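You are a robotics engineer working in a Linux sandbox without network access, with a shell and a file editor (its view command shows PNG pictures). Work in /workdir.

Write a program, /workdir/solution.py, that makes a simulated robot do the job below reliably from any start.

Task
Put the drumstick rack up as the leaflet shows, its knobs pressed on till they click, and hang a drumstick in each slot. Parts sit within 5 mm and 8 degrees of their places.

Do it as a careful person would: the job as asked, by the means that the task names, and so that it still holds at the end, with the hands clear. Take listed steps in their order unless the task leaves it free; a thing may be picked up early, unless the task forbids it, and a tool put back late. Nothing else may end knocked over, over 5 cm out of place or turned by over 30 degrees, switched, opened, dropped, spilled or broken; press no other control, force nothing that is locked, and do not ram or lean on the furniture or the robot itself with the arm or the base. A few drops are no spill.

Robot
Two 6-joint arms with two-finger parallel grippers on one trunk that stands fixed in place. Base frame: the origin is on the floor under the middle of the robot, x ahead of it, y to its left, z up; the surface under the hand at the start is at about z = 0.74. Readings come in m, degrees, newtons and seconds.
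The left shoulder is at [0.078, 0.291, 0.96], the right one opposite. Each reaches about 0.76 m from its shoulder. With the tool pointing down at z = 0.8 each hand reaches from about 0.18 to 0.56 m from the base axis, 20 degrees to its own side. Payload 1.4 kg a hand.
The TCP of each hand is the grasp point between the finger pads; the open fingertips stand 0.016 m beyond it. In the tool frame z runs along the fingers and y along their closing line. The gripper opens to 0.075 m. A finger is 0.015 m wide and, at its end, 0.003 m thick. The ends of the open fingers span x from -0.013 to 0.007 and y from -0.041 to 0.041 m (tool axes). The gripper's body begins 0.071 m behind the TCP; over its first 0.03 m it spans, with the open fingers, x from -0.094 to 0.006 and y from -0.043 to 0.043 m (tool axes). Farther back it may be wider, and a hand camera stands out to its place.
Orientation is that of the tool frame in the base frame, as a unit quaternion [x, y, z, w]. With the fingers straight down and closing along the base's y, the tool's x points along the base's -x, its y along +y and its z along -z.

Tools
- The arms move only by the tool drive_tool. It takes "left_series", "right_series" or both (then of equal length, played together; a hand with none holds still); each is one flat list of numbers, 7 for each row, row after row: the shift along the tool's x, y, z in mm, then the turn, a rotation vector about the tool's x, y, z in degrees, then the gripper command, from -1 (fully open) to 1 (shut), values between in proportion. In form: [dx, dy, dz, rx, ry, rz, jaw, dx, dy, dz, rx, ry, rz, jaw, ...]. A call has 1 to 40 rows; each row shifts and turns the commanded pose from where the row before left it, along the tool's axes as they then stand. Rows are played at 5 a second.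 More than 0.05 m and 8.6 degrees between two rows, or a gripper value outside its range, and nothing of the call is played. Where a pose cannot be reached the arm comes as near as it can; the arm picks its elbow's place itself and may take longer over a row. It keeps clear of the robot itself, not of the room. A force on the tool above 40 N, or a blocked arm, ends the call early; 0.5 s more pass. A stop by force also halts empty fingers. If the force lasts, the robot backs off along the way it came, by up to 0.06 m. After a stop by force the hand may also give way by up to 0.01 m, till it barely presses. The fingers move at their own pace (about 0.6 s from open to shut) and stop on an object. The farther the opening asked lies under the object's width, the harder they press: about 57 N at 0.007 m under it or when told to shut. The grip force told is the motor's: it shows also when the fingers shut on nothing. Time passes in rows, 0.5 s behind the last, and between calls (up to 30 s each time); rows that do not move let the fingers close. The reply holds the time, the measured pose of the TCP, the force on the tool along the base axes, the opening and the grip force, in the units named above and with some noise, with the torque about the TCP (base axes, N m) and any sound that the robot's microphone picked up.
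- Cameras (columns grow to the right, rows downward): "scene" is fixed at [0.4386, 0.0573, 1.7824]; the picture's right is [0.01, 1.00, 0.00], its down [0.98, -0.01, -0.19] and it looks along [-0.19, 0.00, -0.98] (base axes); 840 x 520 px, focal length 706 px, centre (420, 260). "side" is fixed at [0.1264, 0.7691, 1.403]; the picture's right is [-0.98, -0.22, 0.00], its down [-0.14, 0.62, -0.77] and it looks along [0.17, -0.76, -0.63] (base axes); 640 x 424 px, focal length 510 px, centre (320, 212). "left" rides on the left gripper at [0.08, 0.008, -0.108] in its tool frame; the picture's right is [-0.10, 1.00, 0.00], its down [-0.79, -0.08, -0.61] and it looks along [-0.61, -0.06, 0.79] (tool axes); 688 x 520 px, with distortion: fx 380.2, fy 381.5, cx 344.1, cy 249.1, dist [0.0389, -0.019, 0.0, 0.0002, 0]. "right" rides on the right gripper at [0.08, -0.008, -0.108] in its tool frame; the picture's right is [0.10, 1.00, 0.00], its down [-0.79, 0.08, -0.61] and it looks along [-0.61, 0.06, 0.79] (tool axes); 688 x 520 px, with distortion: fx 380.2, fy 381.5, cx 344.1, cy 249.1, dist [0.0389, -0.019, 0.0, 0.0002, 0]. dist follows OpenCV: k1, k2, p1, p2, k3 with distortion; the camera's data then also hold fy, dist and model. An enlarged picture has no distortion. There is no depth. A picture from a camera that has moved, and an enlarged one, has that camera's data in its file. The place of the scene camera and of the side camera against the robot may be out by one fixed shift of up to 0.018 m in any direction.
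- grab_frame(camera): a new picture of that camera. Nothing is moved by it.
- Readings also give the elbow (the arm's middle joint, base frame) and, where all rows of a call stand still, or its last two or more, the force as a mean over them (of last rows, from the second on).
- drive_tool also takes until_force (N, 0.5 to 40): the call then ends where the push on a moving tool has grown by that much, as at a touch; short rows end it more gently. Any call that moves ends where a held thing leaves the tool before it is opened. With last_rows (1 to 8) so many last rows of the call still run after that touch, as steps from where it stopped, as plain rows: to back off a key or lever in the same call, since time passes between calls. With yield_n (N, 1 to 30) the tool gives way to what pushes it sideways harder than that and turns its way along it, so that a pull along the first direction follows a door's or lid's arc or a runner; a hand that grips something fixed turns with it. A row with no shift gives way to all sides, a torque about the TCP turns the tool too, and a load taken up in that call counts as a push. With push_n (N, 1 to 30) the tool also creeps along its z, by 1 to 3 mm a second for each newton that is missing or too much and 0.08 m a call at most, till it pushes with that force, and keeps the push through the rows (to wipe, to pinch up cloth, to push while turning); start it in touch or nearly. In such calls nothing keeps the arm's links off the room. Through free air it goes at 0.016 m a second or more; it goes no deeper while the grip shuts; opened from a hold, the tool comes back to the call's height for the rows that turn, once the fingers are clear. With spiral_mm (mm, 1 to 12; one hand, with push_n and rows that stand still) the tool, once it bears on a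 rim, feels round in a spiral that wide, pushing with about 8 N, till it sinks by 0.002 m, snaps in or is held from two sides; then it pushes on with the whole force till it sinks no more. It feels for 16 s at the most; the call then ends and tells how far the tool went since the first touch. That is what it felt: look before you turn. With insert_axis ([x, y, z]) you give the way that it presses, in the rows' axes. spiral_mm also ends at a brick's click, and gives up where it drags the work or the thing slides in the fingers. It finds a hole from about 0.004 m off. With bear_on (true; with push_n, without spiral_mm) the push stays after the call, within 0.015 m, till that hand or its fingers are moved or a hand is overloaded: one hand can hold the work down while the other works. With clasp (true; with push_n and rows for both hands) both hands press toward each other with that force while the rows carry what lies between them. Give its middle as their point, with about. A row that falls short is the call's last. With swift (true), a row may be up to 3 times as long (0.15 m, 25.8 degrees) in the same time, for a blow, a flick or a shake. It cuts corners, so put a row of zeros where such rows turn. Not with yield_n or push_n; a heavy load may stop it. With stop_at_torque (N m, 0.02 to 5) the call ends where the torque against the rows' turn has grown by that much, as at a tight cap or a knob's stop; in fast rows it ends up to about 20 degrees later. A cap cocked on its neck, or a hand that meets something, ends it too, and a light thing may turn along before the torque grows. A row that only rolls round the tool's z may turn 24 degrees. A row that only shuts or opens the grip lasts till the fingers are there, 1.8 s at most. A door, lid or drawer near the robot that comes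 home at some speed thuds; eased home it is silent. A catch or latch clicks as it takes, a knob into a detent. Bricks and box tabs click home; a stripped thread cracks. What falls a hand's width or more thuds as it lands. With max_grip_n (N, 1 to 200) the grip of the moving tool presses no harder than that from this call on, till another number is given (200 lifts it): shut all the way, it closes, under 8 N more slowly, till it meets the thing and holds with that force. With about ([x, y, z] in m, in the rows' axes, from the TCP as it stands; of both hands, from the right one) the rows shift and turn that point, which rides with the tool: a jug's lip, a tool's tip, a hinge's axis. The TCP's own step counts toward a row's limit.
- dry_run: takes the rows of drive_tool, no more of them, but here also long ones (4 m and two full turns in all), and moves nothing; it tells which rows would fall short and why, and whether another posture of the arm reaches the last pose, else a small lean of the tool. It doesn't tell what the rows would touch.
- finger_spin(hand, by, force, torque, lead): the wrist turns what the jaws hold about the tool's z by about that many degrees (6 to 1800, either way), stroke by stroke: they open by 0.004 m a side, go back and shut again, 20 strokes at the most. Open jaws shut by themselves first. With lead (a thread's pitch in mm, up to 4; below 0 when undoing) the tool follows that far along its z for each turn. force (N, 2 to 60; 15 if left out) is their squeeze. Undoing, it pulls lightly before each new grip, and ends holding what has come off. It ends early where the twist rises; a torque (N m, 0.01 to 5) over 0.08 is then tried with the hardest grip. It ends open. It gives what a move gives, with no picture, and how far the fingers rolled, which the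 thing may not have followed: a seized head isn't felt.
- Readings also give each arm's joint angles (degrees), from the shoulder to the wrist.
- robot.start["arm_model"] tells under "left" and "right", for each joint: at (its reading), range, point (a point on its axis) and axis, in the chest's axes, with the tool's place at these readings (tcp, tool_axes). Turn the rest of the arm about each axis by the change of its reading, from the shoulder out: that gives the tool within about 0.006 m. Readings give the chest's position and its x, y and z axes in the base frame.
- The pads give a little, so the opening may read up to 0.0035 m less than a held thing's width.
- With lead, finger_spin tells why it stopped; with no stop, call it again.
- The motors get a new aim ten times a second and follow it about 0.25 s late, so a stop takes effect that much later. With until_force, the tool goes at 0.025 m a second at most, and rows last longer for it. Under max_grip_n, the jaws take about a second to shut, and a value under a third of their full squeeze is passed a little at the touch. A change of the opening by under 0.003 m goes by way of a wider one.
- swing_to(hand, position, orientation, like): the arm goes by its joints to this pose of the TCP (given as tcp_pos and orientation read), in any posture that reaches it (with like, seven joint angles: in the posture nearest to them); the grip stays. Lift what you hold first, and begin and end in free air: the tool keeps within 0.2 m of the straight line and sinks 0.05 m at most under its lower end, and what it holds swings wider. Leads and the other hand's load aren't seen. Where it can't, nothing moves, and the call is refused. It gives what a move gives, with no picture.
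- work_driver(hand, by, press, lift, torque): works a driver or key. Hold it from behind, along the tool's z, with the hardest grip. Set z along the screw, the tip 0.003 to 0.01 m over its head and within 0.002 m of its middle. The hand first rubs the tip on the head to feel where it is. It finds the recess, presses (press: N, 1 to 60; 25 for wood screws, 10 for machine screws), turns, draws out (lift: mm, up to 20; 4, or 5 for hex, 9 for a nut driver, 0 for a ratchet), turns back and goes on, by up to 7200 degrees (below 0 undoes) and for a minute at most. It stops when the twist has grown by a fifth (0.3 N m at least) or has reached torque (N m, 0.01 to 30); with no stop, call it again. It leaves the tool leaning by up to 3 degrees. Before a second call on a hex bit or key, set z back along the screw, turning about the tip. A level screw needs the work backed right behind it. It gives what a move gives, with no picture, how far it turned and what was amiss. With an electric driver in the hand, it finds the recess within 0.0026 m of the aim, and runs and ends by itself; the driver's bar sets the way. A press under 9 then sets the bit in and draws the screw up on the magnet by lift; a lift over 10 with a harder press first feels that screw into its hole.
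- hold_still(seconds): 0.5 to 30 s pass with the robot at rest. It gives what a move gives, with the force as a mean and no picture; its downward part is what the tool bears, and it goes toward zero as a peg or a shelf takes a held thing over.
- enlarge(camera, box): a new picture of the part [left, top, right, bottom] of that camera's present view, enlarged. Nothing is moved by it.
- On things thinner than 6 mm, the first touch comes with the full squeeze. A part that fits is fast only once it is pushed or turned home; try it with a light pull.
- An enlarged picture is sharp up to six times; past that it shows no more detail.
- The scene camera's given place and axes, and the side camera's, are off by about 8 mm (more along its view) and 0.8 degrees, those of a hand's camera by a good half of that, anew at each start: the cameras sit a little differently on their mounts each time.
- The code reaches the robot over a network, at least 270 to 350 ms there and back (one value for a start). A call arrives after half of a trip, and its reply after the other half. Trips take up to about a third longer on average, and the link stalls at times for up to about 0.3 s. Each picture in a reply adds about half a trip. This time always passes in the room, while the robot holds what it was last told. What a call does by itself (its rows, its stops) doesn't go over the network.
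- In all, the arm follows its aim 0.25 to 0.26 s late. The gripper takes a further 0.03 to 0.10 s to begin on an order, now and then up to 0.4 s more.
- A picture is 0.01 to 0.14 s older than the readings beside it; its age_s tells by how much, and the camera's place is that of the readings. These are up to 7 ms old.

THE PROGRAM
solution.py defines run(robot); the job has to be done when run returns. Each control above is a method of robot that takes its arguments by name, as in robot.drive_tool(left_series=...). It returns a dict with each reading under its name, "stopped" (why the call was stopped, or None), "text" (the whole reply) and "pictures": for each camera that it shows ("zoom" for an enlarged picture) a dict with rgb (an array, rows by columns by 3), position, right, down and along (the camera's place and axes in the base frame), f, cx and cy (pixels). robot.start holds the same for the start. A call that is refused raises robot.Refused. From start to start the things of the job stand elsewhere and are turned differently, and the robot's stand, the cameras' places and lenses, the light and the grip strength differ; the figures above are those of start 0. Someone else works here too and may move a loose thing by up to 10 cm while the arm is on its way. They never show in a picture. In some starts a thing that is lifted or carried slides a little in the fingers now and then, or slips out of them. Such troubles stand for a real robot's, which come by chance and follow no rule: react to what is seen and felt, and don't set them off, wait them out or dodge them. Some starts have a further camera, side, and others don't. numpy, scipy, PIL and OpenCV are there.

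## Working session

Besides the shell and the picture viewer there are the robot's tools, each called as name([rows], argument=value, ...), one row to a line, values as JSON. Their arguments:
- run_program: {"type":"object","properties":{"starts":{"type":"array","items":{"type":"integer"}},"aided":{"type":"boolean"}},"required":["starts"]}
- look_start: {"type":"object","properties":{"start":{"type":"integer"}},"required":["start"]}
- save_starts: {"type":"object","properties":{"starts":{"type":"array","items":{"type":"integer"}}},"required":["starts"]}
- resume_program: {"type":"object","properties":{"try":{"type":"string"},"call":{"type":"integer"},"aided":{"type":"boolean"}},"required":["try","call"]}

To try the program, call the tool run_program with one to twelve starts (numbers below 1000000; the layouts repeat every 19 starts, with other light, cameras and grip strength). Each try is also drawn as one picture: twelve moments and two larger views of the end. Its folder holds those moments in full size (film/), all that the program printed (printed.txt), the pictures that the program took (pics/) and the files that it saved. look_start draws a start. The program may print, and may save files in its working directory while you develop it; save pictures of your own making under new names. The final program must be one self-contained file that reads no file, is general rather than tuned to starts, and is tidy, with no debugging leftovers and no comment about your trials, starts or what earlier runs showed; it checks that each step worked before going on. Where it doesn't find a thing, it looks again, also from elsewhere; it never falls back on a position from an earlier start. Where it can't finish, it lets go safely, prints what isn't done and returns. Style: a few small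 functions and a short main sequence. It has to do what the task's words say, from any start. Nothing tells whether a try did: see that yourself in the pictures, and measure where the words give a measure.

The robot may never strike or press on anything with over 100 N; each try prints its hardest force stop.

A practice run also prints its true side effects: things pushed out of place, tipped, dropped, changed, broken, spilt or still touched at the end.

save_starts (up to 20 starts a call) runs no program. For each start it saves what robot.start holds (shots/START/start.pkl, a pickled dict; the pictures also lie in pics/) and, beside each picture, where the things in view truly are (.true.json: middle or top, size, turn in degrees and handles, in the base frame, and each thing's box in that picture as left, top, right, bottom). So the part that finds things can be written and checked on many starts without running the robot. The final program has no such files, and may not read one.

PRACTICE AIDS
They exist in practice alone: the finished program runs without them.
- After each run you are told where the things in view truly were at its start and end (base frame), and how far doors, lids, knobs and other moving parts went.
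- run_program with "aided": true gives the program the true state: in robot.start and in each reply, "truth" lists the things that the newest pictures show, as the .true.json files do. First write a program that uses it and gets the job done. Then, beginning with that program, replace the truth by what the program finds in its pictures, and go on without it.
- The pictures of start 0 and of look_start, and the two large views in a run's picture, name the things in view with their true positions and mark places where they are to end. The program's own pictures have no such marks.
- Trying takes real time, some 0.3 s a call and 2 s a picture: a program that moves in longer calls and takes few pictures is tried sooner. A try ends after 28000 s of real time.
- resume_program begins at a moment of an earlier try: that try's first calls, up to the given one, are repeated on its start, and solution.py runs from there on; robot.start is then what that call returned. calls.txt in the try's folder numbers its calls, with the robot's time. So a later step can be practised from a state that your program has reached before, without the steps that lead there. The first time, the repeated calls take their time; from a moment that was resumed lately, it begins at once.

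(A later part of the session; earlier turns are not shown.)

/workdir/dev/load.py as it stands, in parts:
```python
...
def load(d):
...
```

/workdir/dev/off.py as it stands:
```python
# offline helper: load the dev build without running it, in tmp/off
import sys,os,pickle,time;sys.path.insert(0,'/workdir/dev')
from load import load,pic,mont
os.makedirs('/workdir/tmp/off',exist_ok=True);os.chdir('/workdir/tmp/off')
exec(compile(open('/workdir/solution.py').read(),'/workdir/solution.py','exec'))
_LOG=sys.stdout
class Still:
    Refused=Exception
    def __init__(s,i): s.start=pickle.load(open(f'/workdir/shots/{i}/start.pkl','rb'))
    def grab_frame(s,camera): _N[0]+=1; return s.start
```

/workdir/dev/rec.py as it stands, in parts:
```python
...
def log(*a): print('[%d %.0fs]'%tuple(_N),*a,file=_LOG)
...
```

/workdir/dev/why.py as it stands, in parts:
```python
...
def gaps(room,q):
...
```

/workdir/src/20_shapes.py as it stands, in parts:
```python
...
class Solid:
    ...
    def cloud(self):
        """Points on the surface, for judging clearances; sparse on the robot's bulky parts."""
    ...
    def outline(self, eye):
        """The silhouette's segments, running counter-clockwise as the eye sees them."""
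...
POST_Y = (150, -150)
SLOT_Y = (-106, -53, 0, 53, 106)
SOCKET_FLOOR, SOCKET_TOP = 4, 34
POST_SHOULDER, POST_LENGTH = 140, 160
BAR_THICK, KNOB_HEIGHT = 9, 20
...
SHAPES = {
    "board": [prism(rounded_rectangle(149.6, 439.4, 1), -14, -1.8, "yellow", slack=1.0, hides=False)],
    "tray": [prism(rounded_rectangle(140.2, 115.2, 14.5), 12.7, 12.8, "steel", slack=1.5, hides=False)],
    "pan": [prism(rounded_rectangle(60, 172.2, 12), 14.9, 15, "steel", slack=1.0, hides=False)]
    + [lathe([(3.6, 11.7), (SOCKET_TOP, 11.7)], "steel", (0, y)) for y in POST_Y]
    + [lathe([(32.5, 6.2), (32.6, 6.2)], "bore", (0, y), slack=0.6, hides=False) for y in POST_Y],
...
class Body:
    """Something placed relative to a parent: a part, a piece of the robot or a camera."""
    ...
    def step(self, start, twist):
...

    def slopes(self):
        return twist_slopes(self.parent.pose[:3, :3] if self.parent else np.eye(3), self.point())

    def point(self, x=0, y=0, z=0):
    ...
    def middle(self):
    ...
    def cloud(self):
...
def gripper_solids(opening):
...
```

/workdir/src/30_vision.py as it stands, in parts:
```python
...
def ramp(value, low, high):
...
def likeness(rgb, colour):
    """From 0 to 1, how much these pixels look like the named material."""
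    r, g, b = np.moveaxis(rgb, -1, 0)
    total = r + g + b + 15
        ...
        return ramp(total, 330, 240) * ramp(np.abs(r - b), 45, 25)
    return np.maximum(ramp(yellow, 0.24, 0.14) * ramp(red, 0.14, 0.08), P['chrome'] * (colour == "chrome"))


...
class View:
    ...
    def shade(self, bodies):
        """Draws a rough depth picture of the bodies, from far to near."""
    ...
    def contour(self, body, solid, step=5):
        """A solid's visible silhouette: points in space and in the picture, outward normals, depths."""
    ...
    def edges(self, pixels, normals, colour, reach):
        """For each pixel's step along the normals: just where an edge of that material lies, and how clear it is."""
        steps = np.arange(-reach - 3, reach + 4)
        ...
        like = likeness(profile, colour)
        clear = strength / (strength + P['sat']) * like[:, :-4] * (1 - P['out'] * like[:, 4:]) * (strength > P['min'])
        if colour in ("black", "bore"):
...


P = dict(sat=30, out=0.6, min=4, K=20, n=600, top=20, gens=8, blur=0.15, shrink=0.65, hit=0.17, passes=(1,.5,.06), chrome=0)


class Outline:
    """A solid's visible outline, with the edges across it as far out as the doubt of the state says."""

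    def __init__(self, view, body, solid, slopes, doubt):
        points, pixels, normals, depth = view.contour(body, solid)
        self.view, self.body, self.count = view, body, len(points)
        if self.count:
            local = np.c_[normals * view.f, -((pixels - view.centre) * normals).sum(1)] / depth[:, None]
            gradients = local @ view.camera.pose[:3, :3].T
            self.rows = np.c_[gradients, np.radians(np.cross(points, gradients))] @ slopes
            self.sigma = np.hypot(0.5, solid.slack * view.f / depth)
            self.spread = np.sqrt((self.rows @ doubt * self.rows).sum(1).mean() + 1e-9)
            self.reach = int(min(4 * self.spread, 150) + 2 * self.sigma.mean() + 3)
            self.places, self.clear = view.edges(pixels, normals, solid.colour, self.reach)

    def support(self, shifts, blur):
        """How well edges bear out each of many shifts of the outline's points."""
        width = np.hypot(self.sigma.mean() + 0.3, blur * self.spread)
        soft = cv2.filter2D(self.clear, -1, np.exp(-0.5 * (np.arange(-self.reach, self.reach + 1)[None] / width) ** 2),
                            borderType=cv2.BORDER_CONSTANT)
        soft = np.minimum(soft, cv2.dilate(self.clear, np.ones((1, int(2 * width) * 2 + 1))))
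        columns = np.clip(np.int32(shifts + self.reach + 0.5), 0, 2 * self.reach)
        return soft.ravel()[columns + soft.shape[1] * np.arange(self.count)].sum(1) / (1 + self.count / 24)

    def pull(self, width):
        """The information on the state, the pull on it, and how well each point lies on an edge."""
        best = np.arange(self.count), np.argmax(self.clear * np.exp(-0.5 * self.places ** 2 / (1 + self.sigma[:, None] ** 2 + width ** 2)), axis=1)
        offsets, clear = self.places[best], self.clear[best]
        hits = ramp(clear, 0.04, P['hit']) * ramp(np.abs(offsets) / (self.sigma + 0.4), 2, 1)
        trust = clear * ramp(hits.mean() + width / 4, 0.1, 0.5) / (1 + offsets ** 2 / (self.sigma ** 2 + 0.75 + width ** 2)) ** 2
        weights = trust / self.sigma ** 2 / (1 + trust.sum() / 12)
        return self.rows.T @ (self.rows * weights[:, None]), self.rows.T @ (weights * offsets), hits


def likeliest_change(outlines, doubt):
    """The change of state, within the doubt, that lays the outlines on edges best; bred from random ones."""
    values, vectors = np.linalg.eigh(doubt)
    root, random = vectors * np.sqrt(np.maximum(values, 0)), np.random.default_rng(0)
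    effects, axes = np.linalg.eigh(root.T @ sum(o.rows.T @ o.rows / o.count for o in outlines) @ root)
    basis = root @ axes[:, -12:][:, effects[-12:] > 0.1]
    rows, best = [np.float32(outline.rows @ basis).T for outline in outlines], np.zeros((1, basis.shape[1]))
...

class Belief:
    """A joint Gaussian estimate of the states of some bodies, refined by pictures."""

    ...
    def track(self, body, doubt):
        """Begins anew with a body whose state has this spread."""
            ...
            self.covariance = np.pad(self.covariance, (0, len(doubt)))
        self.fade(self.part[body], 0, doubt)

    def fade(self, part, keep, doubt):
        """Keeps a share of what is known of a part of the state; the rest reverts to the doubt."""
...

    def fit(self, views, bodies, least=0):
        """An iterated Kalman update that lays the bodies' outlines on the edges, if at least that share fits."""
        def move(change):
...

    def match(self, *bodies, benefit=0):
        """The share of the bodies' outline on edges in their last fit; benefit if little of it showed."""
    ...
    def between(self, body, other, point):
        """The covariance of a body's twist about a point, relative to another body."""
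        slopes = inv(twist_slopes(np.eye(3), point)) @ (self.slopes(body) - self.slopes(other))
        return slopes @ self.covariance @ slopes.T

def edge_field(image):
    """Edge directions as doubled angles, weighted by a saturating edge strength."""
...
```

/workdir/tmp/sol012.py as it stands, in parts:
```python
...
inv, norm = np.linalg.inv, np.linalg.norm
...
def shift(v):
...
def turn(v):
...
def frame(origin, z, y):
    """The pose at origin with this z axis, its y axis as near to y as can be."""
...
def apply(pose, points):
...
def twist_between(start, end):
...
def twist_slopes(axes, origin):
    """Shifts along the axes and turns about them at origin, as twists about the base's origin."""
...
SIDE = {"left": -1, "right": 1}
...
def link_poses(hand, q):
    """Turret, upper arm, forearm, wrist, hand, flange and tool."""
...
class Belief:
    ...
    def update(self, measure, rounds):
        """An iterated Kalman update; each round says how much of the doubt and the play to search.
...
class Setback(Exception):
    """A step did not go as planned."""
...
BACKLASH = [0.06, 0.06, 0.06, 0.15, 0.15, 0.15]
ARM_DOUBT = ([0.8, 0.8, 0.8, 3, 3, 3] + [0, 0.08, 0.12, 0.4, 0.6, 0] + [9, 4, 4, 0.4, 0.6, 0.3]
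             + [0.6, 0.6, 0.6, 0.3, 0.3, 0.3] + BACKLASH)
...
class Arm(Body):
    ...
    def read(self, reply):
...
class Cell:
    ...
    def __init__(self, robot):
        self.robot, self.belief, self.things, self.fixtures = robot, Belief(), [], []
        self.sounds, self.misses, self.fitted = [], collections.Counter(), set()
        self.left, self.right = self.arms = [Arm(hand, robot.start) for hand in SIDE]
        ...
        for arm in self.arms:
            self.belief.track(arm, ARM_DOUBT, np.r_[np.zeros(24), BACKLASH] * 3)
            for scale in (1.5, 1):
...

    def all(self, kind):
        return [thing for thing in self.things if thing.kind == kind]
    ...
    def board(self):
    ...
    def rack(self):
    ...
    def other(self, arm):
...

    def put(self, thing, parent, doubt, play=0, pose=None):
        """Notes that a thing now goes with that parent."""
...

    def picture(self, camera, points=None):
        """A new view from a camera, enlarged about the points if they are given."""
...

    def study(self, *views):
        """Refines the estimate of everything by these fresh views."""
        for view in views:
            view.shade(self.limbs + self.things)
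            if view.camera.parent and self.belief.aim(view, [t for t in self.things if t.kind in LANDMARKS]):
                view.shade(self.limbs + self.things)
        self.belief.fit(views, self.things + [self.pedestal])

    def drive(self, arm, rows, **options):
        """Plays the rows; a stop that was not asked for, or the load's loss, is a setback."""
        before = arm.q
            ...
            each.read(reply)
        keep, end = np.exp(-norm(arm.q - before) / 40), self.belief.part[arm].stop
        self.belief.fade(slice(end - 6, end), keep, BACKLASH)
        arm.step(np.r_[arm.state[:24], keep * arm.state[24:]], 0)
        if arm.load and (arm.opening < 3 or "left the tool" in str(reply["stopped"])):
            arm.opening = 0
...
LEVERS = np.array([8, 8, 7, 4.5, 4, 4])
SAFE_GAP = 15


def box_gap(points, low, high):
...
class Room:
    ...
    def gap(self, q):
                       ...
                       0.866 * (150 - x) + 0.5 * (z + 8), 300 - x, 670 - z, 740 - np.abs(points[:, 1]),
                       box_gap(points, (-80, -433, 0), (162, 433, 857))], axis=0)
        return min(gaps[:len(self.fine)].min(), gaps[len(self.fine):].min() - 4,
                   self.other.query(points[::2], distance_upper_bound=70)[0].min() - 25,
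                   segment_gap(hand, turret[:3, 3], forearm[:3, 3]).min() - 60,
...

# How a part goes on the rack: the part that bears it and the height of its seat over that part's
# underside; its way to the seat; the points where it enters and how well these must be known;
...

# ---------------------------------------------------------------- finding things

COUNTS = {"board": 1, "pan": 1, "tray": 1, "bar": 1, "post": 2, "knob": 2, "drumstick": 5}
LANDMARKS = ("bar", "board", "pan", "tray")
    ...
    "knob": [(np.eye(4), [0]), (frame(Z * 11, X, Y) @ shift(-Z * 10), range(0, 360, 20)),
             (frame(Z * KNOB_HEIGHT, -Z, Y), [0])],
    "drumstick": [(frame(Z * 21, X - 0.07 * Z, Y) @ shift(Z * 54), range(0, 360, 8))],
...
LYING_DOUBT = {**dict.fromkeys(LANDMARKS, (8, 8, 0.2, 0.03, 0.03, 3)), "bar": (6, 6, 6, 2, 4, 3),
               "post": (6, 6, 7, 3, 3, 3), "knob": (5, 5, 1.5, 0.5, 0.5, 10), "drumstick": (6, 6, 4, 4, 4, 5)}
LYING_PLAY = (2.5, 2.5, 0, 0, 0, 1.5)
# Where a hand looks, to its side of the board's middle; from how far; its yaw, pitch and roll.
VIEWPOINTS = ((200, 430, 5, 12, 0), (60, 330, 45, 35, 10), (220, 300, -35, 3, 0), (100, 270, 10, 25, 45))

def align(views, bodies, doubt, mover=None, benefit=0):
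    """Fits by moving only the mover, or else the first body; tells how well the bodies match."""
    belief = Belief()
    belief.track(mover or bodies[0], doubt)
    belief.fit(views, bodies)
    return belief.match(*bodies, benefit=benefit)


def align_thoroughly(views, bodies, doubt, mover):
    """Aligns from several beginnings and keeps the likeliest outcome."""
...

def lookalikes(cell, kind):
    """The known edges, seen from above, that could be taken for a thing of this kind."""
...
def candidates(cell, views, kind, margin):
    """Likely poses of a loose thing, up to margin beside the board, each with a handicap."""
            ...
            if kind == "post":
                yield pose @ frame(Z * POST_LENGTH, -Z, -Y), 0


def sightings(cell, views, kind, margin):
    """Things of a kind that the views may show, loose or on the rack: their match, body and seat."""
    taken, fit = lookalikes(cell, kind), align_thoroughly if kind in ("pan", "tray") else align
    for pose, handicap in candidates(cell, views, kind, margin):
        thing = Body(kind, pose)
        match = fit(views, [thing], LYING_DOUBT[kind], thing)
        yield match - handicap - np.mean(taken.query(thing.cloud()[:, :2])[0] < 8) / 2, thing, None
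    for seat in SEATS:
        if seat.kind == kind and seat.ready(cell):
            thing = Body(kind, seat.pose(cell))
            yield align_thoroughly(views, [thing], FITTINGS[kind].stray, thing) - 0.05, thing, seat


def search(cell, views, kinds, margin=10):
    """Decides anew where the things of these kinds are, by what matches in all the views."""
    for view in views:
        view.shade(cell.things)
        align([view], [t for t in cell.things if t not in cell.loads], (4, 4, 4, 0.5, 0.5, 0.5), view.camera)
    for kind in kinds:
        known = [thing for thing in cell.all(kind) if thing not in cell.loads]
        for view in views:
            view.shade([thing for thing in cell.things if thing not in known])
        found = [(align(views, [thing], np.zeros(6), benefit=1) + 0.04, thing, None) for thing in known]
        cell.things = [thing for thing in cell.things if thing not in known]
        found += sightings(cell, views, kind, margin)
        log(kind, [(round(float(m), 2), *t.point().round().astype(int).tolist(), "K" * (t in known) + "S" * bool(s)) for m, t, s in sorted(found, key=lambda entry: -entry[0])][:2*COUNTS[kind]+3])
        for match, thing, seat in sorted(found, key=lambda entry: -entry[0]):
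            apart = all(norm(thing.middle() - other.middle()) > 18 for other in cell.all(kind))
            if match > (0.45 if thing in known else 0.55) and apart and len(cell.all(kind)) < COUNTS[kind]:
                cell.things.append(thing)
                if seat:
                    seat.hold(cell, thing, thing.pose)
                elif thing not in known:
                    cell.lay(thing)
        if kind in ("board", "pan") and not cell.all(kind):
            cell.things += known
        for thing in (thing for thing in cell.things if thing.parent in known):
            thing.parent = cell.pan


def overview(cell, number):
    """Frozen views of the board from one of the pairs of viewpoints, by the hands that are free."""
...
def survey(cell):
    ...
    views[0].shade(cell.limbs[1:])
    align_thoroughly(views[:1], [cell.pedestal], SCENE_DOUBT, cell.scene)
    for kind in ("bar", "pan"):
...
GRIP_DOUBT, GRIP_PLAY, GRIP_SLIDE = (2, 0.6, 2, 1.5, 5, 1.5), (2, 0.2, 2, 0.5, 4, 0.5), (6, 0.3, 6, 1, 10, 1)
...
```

```bash
cd /workdir; cat > tmp/q.py <<'E'
exec(open('/workdir/dev/off.py').read())
import glob
for d in sorted(glob.glob('/workdir/runs/*/rec.pkl')):
    d=d.split('/')[-2]
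    try: txt=open(f'/workdir/runs/{d}/log.txt').read()
    except: continue
    if 'out of reach' not in txt: continue
    k=0
    for name,n,kw,r in load(d):
        if r and 'out of reach' in r.get('text',''):
            h='left' if 'left_series' in kw else 'right';T=shift(np.array(r[h+'_tcp_pos'])*1000);T[:3,:3]=Rotation.from_quat(r[h+'_orientation']).as_matrix()
            g=[box_gap(apply(T,s.cloud),(-80,-433,0),(162.5,433,857)).min().round(1).item() for s in gripper_solids(round(r[h+'_opening']*1000))]
            k+=1
            if k<4: print(d,n,h,T[:3,3],'z',T[:3,2],'y',T[:3,1],r[h+'_opening'],g,[v for a,v in r.items() if 'out of reach' in a][0][:110])
E
python tmp/q.py; grep -E '^\[(7[0-9]|8[0-9]) ' runs/012_start6/log.txt | grep -E 'GRIP|SETB|reply' | sed -E 's/(drum|knob|bar)\[[^]]*\] ?//g' | cut -c1-200; grep -l "left the tool" runs/*/log.txt; grep -h "slipped" runs/*/log.txt | cut -c1-100
```

```text
007_start0 1 left [ 289.7  235.3 1029.7] z [-0.01  0.01 -1.  ] y [0.18 0.98 0.  ] 0.075 [202.9, 194.1, 261.4, 295.4, 292.2, 277.9] row 3 (row 3: joint 4 at its end (1 is at the shoulder); short by 0.011 m and 1.0 degrees)
007_start0 2 right [ 270.9 -415.9 1029.2] z [-0.04 -0.04 -1.  ] y [-0.58  0.81 -0.01] 0.075 [176.4, 202.5, 248.3, 282.9, 293.2, 281.7] row 12 (row 12: joint 4 at its end (1 is at the shoulder); short by 0.011 m and 1.0 degrees)
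007_start14 1 left [ 261.6  255.3 1028. ] z [-0.02  0.01 -1.  ] y [0.31 0.95 0.  ] 0.075 [187.7, 175.5, 247.6, 281.5, 287.9, 276.5] row 6 (row 6: joint 4 at its end (1 is at the shoulder); short by 0.021 m and 2.0 degrees)
007_start14 2 right [ 275.2 -428.  1030.5] z [-0.04 -0.04 -1.  ] y [-0.58  0.81 -0.01] 0.075 [179.5, 207.7, 250.9, 285.9, 295.9, 284.2] row 11 (row 11: joint 4 at its end (1 is at the shoulder); short by 0.031 m and 4.0 degrees)
007_start16 1 left [ 277.2  433.6 1029.7] z [-0.05  0.04 -1.  ] y [0.58 0.81 0.01] 0.0749 [208.2, 179.5, 251.2, 287.1, 296.6, 284.7] row 9 (row 9: joint 4 at its end (1 is at the shoulder); short by 0.028 m and 4.0 degrees)
007_start16 2 right [ 272.1 -406.6 1029.3] z [-0.04 -0.03 -1.  ] y [-0.57  0.82 -0.  ] 0.0749 [177.4, 202.2, 249.2, 283.9, 293.3, 281.2] row 13 (row 13: joint 4 at its end (1 is at the shoulder); short by 0.021 m and 2.0 degrees)
007_start2 1 left [ 277.8  443.  1030.9] z [-0.04  0.05 -1.  ] y [0.57 0.82 0.02] 0.0751 [211.4, 180.6, 252.0, 288.1, 297.9, 286.0] row 8 (row 8: joint 4 at its end (1 is at the shoulder); short by 0.021 m and 5.0 degrees)
007_start2 2 right [ 269.6 -417.  1029.3] z [-0.04 -0.04 -1.  ] y [-0.58  0.81 -0.01] 0.0751 [175.9, 201.9, 248.1, 282.5, 293.6, 282.0] row 13 (row 13: joint 4 at its end (1 is at the shoulder); short by 0.011 m and 1.0 degrees)
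007_start5 1 left [ 275.1  419.6 1030. ] z [-0.04  0.04 -1.  ] y [0.57 0.82 0.01] 0.0749 [205.1, 178.8, 250.6, 286.5, 294.7, 282.9] row 10 (row 10: joint 4 at its end (1 is at the shoulder); short by 0.011 m and 1.0 degrees)
007_start5 2 right [ 276.7 -421.2 1029.6] z [-0.04 -0.04 -1.  ] y [-0.58  0.82 -0.01] 0.0749 [179.6, 206.9, 250.7, 285.8, 295.0, 283.2] row 11 (row 11: joint 4 at its end (1 is at the shoulder); short by 0.01 m and 1.0 degrees)
007_start8 1 left [ 277.2  441.9 1030.3] z [-0.04  0.05 -1.  ] y [0.59 0.81 0.01] 0.0749 [210.6, 179.7, 251.4, 287.2, 297.9, 286.0] row 8 (row 8: joint 4 at its end (1 is at the shoulder); short by 0.02 m and 3.0 degrees)
007_start8 2 right [ 277.6 -412.9 1029.1] z [-0.04 -0.04 -1.  ] y [-0.57  0.82 -0.01] 0.0749 [179.8, 206.0, 250.6, 285.9, 293.8, 281.4] row 12 (row 12: joint 4 at its end (1 is at the shoulder); short by 0.02 m and 2.0 degrees)
011_start2 123 right [ 226.5 -115.9  821.2] z [ 0.01 -0.12 -0.99] y [-1.   -0.05 -0.01] 0.0366 [17.5, 79.9, 21.7, 53.6, 88.8, 87.7] row 20 (row 20: the arm would meet the robot's body; short by 0.006 m and 1.0 degrees)
012_start1 118 left [222.7  81.1 809.3] z [ 0.03 -0.06 -1.  ] y [ 1.   -0.07  0.03] 0.061 [85.6, 2.4, 20.4, 47.7, 77.1, 64.9] row 4 (row 4: the arm would meet the robot's body; short by 0.003 m and 0.0 degrees)
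012_start1 120 left [222.7  81.1 809.3] z [ 0.03 -0.06 -1.  ] y [ 1.   -0.07  0.03] 0.061 [85.6, 2.4, 20.4, 47.7, 77.1, 64.9] row 1 (row 1: the arm would meet the robot's body; short by 0.004 m and 0.0 degrees)
012_start1 121 left [222.7  81.  809.3] z [ 0.03 -0.06 -1.  ] y [ 1.   -0.07  0.03] 0.061 [85.6, 2.4, 20.4, 47.7, 77.1, 64.9] row 1 (row 1: the arm would meet the robot's body; short by 0.004 m and 0.0 degrees)
[70 254s]      err post[-2.0, 2.3, 0.1] yaw 3.0 tilt 2 (est 2) GRIP [-0.3, 0.1, 0.5, 0.6, -0.7, -0.2]
[72 262s]      err post[-1.5, 4.6, 0.8] yaw 3.0 tilt 2 (est 1) pan[-8.7, -4.1, 1.6] GRIP [-0.2, 0.1, 0.7, 0.5, -1.7, -0.1]
[73 262s]      err post[-1.9, 5.6, 0.3] yaw 3.0 tilt 2 (est 1) pan[-8.7, -4.0, 1.6] GRIP [-0.1, 0.1, 1.5, 0.5, -1.8, -0.1]
[75 271s]      err post[-2.7, 5.7, -1.0] yaw 3.0 tilt 2 (est 3) pan[-8.6, -3.6, -0.2] post[-7.4, -3.3, -1.7] GRIP [0.3, 0.1, 1.1, 0.7, 0.3, -0.2]
[76 271s]      err post[-2.9, 5.7, -1.0] yaw 3.0 tilt 2 (est 3) pan[-8.5, -3.5, -0.4] post[-7.6, -3.2, -1.8] GRIP [0.3, 0.1, 1.0, 0.8, 0.6, -0.2]
[76 271s] SETBACK the post is not where it should be
[81 292s]      err post[-7.6, -2.9, -1.7] GRIP [0.3, 0.1, 1.0, 0.8, 0.6, -0.2]
[83 300s]      err pan[-8.5, -3.3, -0.3] post[-7.6, -3.2, -1.6] GRIP [0.3, 0.1, 1.1, 0.8, 0.6, -0.2]
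[85 336s]      err post[-11.6, -5.7, -0.6] yaw -134.0 tilt 89 (est 90) GRIP [0.3, 0.1, 1.0, 0.8, 0.5, -0.1]
[87 341s]    reply drive_tool {'heard': 'thud'}
runs/011_start4/log.txt
runs/012_start16/log.txt
    raise Setback(f"the {arm.load.kind} slipped out of the fingers")
<run_path>.Setback: the post slipped out of the fingers
[65 186s] SETBACK the post slipped out of the fingers
[66 201s] SETBACK the post slipped out of the fingers
```

```bash
cd /workdir; cat > tmp/e.py <<'E'
import sys;sys.path.insert(0,'dev');from sub import sub
sub('30',"P['chrome'] *","0.3 *",
"strength / (strength + P['sat']) * like[:, :-4] * (1 - P['out'] * like[:, 4:]) * (strength > P['min'])","strength / (strength + 30) * like[:, :-4] * (1 - 0.6 * like[:, 4:]) * (strength > 4)",
'''"""For each pixel's step along the normals: just where an edge of that material lies, and how clear it is."""''','''"""At each pixel along the normals: just where an edge of that material lies, and how clear it is."""''',
("P = dict(","class Belief"),'''class Outline:
    """A solid's visible outline, and the edges across it as far out as the state's doubt reaches."""

    def __init__(self, view, body, solid, slopes, doubt):
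        points, pixels, normals, depth = view.contour(body, solid)
        self.body, self.count = body, len(points)
        if self.count:
            local = np.c_[normals * view.f, -((pixels - view.centre) * normals).sum(1)] / depth[:, None]
            gradients = local @ view.camera.pose[:3, :3].T
            self.rows = np.c_[gradients, np.radians(np.cross(points, gradients))] @ slopes
            self.sigma = np.hypot(0.5, solid.slack * view.f / depth)
            self.spread = np.sqrt(abs((self.rows @ doubt * self.rows).sum(1).mean()))
            self.reach = int(min(4 * self.spread, 150) + 2 * self.sigma.mean() + 3)
            self.places, self.clear = view.edges(pixels, normals, solid.colour, self.reach)

    def support(self, shifts, blur):
        """How well the edges bear out each of many shifts of the outline's points."""
        width = np.hypot(self.sigma.mean() + 0.3, blur * self.spread)
        kernel = np.exp(-0.5 * (np.arange(-int(3 * width), int(3 * width) + 1)[None] / width) ** 2)
        soft = np.minimum(cv2.filter2D(self.clear, -1, kernel), cv2.dilate(self.clear, np.uint8(kernel > 0.13)))
        soft[:, [0, -1]] = 0
        columns = np.clip(np.int32(shifts + self.reach + 0.5), 0, 2 * self.reach)
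        return soft.ravel()[columns + soft.shape[1] * np.arange(self.count)].sum(1) / (self.count + 24)

    def pull(self, width):
        """The information on the state, the pull on it, and how well each point lies on an edge."""
        variance = self.sigma ** 2 + 0.8 + width ** 2
        best = np.arange(self.count), np.argmax(self.clear * np.exp(-0.5 * self.places ** 2 / variance[:, None]), axis=1)
        offsets, clear = self.places[best], self.clear[best]
        hits = ramp(clear, 0.04, 0.17) * ramp(np.abs(offsets) / (self.sigma + 0.4), 2, 1)
        trust = clear * ramp(hits.mean() + width / 4, 0.1, 0.5) / (1 + offsets ** 2 / variance) ** 2
        weights = trust / self.sigma ** 2 / (0.8 + trust.sum() / 12)
        return self.rows.T @ (self.rows * weights[:, None]), self.rows.T @ (weights * offsets), hits


def likeliest_change(outlines, doubt):
    """The change of state within the doubt that best lays the outlines on edges, bred from random ones."""
    values, vectors = np.linalg.eigh(doubt)
    root, random = vectors * np.sqrt(np.maximum(values, 0)), np.random.default_rng(0)
    effects, axes = np.linalg.eigh(root.T @ sum(o.rows.T @ o.rows / o.count for o in outlines) @ root)
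    basis = root @ axes[:, effects > 0.1][:, -12:]
    rows, best = [np.float32(outline.rows @ basis).T for outline in outlines], np.zeros((1, basis.shape[1]))
    noise = random.normal(0, 1.2, (1800, basis.shape[1]))
    for scale in 0.65 ** np.arange(8):
        trials = np.float32(np.vstack([best, random.choice(best, len(noise)) + noise]))
        support = sum(outline.support(trials @ slopes, 0.15 * scale) for outline, slopes in zip(outlines, rows))
        best = trials[np.argsort((trials ** 2).sum(1) - 800 * support)[:20]]
        noise = random.normal(0, 1.2, (600, basis.shape[1]))
        noise *= np.where(random.random(noise.shape) < 0.15, 1, 0.65 * scale * random.random((600, 1)))
    return basis @ best[0]


''',
('    def fit(self','    def match('),'''    def move(self, states, change):
        for body, part in self.part.items():
            body.step(states[body], change[part])
        return change

    def fit(self, views, bodies, least=0):
        """Lays the bodies' outlines on the edges by a search and an iterated Kalman update.

        Nothing is changed if they then match less than the least share.
        """
        states, prior = {body: body.state for body in self.part}, self.covariance
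        moved, gain = np.zeros(len(prior)), np.eye(len(prior))
        self.hits.update(dict.fromkeys(bodies, ()))
        for doubt in (prior, prior / 2, prior / 16):
            outlines = self.outlines(views, bodies, doubt)
            if not any(outline.spread > 1.2 for outline in outlines):
                break
            moved = self.move(states, moved + likeliest_change(outlines, doubt))
        for width in (1.5, 0.5, 0):
            if not (outlines := outlines and self.outlines(views, bodies, 0 * prior)):
                break
            information, pull, hits = zip(*(outline.pull(width) for outline in outlines))
            gain = inv(np.eye(len(prior)) + sum(information) @ prior)
            moved = self.move(states, prior @ gain @ (sum(pull) + sum(information) @ moved))
            for body in bodies:
                self.hits[body] = [hit for outline, found in zip(outlines, hits) if outline.body is body for hit in found]
        if self.match(*bodies) >= least:
            self.covariance = (prior @ gain + gain.T @ prior) / 2
        elif moved.any():
            self.move(states, 0 * moved)

''',
'''        """The covariance of a body's twist about a point, relative to another body."""
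        slopes = inv(twist_slopes(np.eye(3), point)) @ (self.slopes(body) - self.slopes(other))''','''        """The covariance of a point of a body, relative to another body."""
        slopes = inv(twist_slopes(np.eye(3), point))[:3] @ (self.slopes(body) - self.slopes(other))''',
'def edge_field(','''def align(views, bodies, doubt, mover=None, benefit=0):
    """Fits by moving only the mover, or else the first body; tells how well the bodies match."""
    belief = Belief()
    belief.track(mover or bodies[0], doubt)
    belief.fit(views, bodies)
    return belief.match(*bodies, benefit=benefit)


def edge_field(''')
sub('50',"[], collections.Counter(), set()","[], [], set()",
('            self.belief.track(arm, ARM_DOUBT,','    def all('),'''            self.belief.track(arm, ARM_DOUBT)
            for scale in (1.5, 1):
                self.wide[arm.camera].shade([arm])
                align([self.wide[arm.camera]], [arm], scale * np.array([4, 4, 4, 0.2, 0.2, 0.2]), arm.camera)

''',
('    def put(self','    def picture('),'''    def put(self, thing, parent, doubt, pose=None):
        """Notes that a thing now goes with that parent."""
        pose = thing.pose if pose is None else pose
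        thing.parent, thing.state = parent, inv(parent.pose) @ pose
        self.belief.track(thing, doubt)

    def lay(self, thing):
        """Notes that a thing lies loose, about where it is thought to be."""
        self.put(thing, self.level, LYING_DOUBT[thing.kind])

    def missed(self, thing):
        """The grasps that have failed where this thing lies."""
        return [grasp for place, grasp in self.misses if norm(place - thing.middle()) < 15]

''',
('    def study(self','    def drive('),'''    def study(self, *views):
        """Refines the estimate by fresh views: the large things place the cameras, then the rest follow."""
        large = [thing for thing in self.things if thing.kind in LANDMARKS and thing not in self.loads]
        for groups in ([large + [self.pedestal]], [[thing] for thing in self.things if thing not in large]):
            for view in views:
                view.shade(self.limbs + self.things)
            for group in groups:
                self.belief.fit(views, group, least=0.3 if len(group) > 1 or group[0] in self.loads else 0.42)

''',
'''        keep, end = np.exp(-norm(arm.q - before) / 40), self.belief.part[arm].stop
        self.belief.fade(slice(end - 6, end), keep, BACKLASH)
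        arm.step(np.r_[arm.state[:24], keep * arm.state[24:]], 0)
''','''        keep = np.r_[np.ones(24), np.full(6, np.exp(-norm(arm.q - before) / 40))]
        self.belief.fade(arm, keep, ARM_DOUBT)
        arm.step(keep * arm.state, 0)
''',
'''        return min(gaps[:len(self.fine)].min(), gaps[len(self.fine):].min() - 4,
''','''        read_palm = apply(link_poses(self.arm.hand, q)[-1], SHAPES["palm"][0].cloud)
        return min(gaps[:len(self.fine)].min(), gaps[len(self.fine):].min() - 4, box_gap(read_palm, *PEDESTAL).min() - 22,
''',"box_gap(points, (-80, -433, 0), (162, 433, 857))","box_gap(points, *PEDESTAL)",
"SAFE_GAP = 15\n","SAFE_GAP = 15\nPEDESTAL = (-80, -433, 0), (162.5, 433, 857)\n")
sub('30',"self.fade(self.part[body], 0, doubt)","self.fade(body, 0, doubt)",('    def fade(','    def slopes('),'''    def fade(self, body, keep, doubt):
        """Keeps a share of what is known of a body's state; the rest reverts to the doubt."""
        part = self.part[body]
        self.covariance[:, part] *= keep
        self.covariance.T[:, part] *= keep
        self.covariance[part, part] += np.diag((1 - keep ** 2) * np.square(doubt))

''')
sub('60',('# How a part goes on','# ---------------------------------------------------------------- finding'),'''# How a part goes on the rack: the height of its seat over the underside of what bears it; its way
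# to the seat; the points where it enters and how well these must be known; how closely it sits.
Fitting = collections.namedtuple("Fitting", "height way mouths tolerance doubt")
PIN_LENGTH = POST_LENGTH - POST_SHOULDER
FITTINGS = {
    "post": Fitting(SOCKET_FLOOR, np.outer((54, 39, 32.5, 24, 9), Z), [(0, 0, SOCKET_TOP - SOCKET_FLOOR)],
                    0.6, (0.3, 0.3, 0.3, 0.3, 0.3, 0)),
    "bar": Fitting(SOCKET_FLOOR + POST_SHOULDER, np.outer((50, 31, 23.5, 13, 1), Z),
                   [(0, y, PIN_LENGTH) for y in POST_Y], 0.7, (1.2, 1.2, 0.4, 0.15, 0.5, 0.4)),
    "knob": Fitting(POST_SHOULDER + BAR_THICK, np.outer((36, 20, 13.5, 4), Z), [(0, 0, PIN_LENGTH - BAR_THICK)],
                    0.6, (0.7, 0.7, 1.2, 0.5, 0.5, 0)),
    "drumstick": Fitting(BAR_THICK + 6, [(-64, 0, 12), (-44, 0, 7), (-32, 0, 7), (-12, 0, 7), (1, 0, 4)],
                         [(-10, 0, 0)], 1.0, (3, 1.5, 0.7, 1.5, 2.5, 3)),
}
SPINS = {"post": range(0, 360, 5), "bar": [0], "knob": range(0, 360, 10), "drumstick": [0, 180]}


class Seat(collections.namedtuple("Seat", "name kind y below", defaults=[None])):
    """A place on the rack for a thing of one kind, y along the pan or the thing in the seat below."""

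    def base(self, cell):
        return self.below.occupant(cell) if self.below else next(iter(cell.all("pan")), None)

    def pose(self, cell):
        return self.base(cell).pose @ shift([0, self.y, FITTINGS[self.kind].height])

    def ways(self, cell):
        way = self.pose(cell) @ [shift(place) for place in FITTINGS[self.kind].way]
        return [way @ turn(Z * spin) for spin in SPINS[self.kind]]

    def misfit(self, cell, thing, offset=0):
        """How far a thing is from the seat, at the points where it enters."""
        points = np.array(FITTINGS[self.kind].mouths) * Y
        return norm(apply(inv(self.pose(cell)) @ thing.pose, points) - points - offset, axis=1).max()

    def occupant(self, cell):
        things = cell.rack if self.base(cell) else []
        return next((t for t in things if t.kind == self.kind and self.misfit(cell, t) < 26), None)

    def done(self, cell):
        thing = self.occupant(cell)
        return thing and self.misfit(cell, thing) < 4.5 and (thing in cell.fitted or self.kind != "knob")


POSTS = [Seat(f"{side} post", "post", y) for side, y in zip(SIDE, POST_Y)]
BAR = Seat("bar", "bar", 0)
KNOBS = [Seat(f"{side} knob", "knob", 0, post) for side, post in zip(SIDE, POSTS)]
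SLOTS = [Seat(f"drumstick {k} from the right", "drumstick", y, BAR) for k, y in enumerate(SLOT_Y, 1)]
SEATS = [*POSTS, BAR, *KNOBS, *SLOTS]


''',
"LYING_PLAY = (2.5, 2.5, 0, 0, 0, 1.5)\n",'''GRIP_DOUBT = (2, 0.4, 2, 1, 5, 1)
FLIPS = {"post": frame(Z * POST_LENGTH, -Z, Y), "knob": frame(Z * KNOB_HEIGHT, -Z, Y)}
''',
'''(frame(Z * KNOB_HEIGHT, -Z, Y), [0])],''','''(frame(Z * KNOB_HEIGHT, -Z, Y), [0])],''',
('def align(views','def lookalikes'),'''def leeway(cell, thing):
    """What moves when a thing strays from where it is thought to be, and about how far."""
    if thing in cell.loads:
        return thing.parent, 2.5 * np.array(GRIP_DOUBT)
    if thing.parent is cell.level:
        return thing, np.array(LYING_DOUBT[thing.kind])
    return thing, 2.5 * np.array(FITTINGS[thing.kind].doubt)


def follow(cell, thing, views, flip=np.eye(4), gain=0.12):
    """Notes it, and says so, if the views show a thing clearly better some way off or flipped."""
    for view in views:
        view.shade(cell.limbs + [other for other in cell.things if other is not thing])
    mover, doubt = leeway(cell, thing)
    before, near = mover.state, align(views, [thing], 0 * doubt, mover)
    mover.state = before @ flip
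    far = align(views, [thing], doubt, mover)
    log("strayed?", thing.kind, round(near, 2), round(far, 2), twist_between(before, mover.state), "YES" * bool(far > max(near + gain, 0.5)))
    if not (strayed := far > max(near + gain, 0.5)):
        mover.state = before
    else:
        cell.belief.track(mover, doubt / 2)
        cell.belief.fit(views, [thing])
    return strayed


def expect(cell, *things):
    if cell.belief.match(*things, benefit=1) < 0.36:
        raise Setback(f"the {things[0].kind} is not where it should be")


def confirm(cell, thing, *views):
    """Studies the views; it is a setback if they show that the thing is not about where it was."""
    cell.study(*views)
    follow(cell, thing, views)
    if thing.kind in FLIPS and thing.parent is cell.level and follow(cell, thing, views, FLIPS[thing.kind], 0.07):
        raise Setback(f"the {thing.kind} lies the other way round")
    expect(cell, thing)


''',
"pose @ frame(Z * POST_LENGTH, -Z, -Y), 0","pose @ FLIPS[kind], 0",
('def sightings(','def overview('),'''def sightings(cell, views, kind, margin):
    """Things of a kind that the views may show, loose or on the rack: their match, body and seat."""
    taken = lookalikes(cell, kind)
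    for pose, handicap in candidates(cell, views, kind, margin):
        thing = Body(kind, pose)
        match = align(views, [thing], LYING_DOUBT[kind])
        yield match - handicap - np.mean(taken.query(thing.cloud()[:, :2])[0] < 8) / 2, thing, None
    for seat in SEATS:
        if seat.kind == kind and seat.base(cell):
            thing = Body(kind, seat.pose(cell))
            yield align(views, [thing], 2.5 * np.array(FITTINGS[kind].doubt)) - 0.05, thing, seat


def search_kind(cell, views, kind, margin):
    """Decides anew where the things of a kind are; what is known has a head start, most of all on the rack."""
    known = [thing for thing in cell.all(kind) if thing not in cell.loads]
    cell.things = [thing for thing in cell.things if thing not in known]
    for view in views:
        view.shade(cell.things)
    found = [(align(views, [thing], np.zeros(6), benefit=1) + (0.1 if thing.parent is cell.level else 0.25), thing, None)
             for thing in known]
    found += sightings(cell, views, kind, margin)
    found = [(match - 0.04 * len(cell.missed(thing)), thing, seat) for match, thing, seat in found]
    log(kind, [(round(float(m), 2), *t.point().round().astype(int).tolist(), "K" * (t in known) + "S" * bool(s)) for m, t, s in sorted(found, key=lambda entry: -entry[0])][:2*COUNTS[kind]+3])
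    for match, thing, seat in sorted(found, key=lambda entry: -entry[0]):
        apart = all(norm(thing.middle() - other.middle()) > 18 for other in cell.all(kind))
        if match > 0.55 and apart and len(cell.all(kind)) < COUNTS[kind]:
            cell.things.append(thing)
            if seat:
                cell.put(thing, cell.pan, FITTINGS[kind].doubt)
            elif thing not in known:
                cell.lay(thing)
    if kind in ("board", "pan") and not cell.all(kind):
        cell.things += known
    for thing in (thing for thing in cell.things if thing.parent in known):
        thing.parent = cell.pan


def search(cell, views, kinds, margin=10):
    """Looks for the things of these kinds in frozen views, up to margin beside the board."""
    for view in views:
        view.shade(cell.things)
        align([view], [t for t in cell.things if t not in cell.loads], (4, 4, 4, 0.5, 0.5, 0.5), view.camera)
    for kind in kinds:
        search_kind(cell, views, kind, margin)


''',
"align_thoroughly(views[:1],","align(views[:1],")
E
python tmp/e.py; grep -n "align_thoroughly\|has_strayed\|PLAY\|\.hold(\|\.ready(" src/*.py
```

```text
src/70_handle.py:19:GRIP_DOUBT, GRIP_PLAY, GRIP_SLIDE = (2, 0.6, 2, 1.5, 5, 1.5), (2, 0.2, 2, 0.5, 4, 0.5), (6, 0.3, 6, 1, 10, 1)
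src/70_handle.py:93:    if has_strayed(cell, views[:1], arm.load, arm.grip, GRIP_SLIDE):
src/70_handle.py:94:        cell.put(arm.grip, arm, GRIP_DOUBT, GRIP_PLAY)
src/70_handle.py:105:        if thing in cell.loose(thing.kind) and has_strayed(cell, [view], thing, thing, LYING_DOUBT[thing.kind]):
src/70_handle.py:115:    cell.put(arm.grip, arm, GRIP_DOUBT, GRIP_PLAY, arm.pose @ shift(Z * grasp.depth))
src/80_build.py:97:    if has_strayed(cell, views, thing, thing, FITTINGS[seat.kind].stray):
src/80_build.py:98:        seat.hold(cell, thing, thing.pose)
src/80_build.py:118:    seat.hold(cell, thing, seat.pose(cell) @ shift(-way[-1][:3, 3]) @ way[-1])
```

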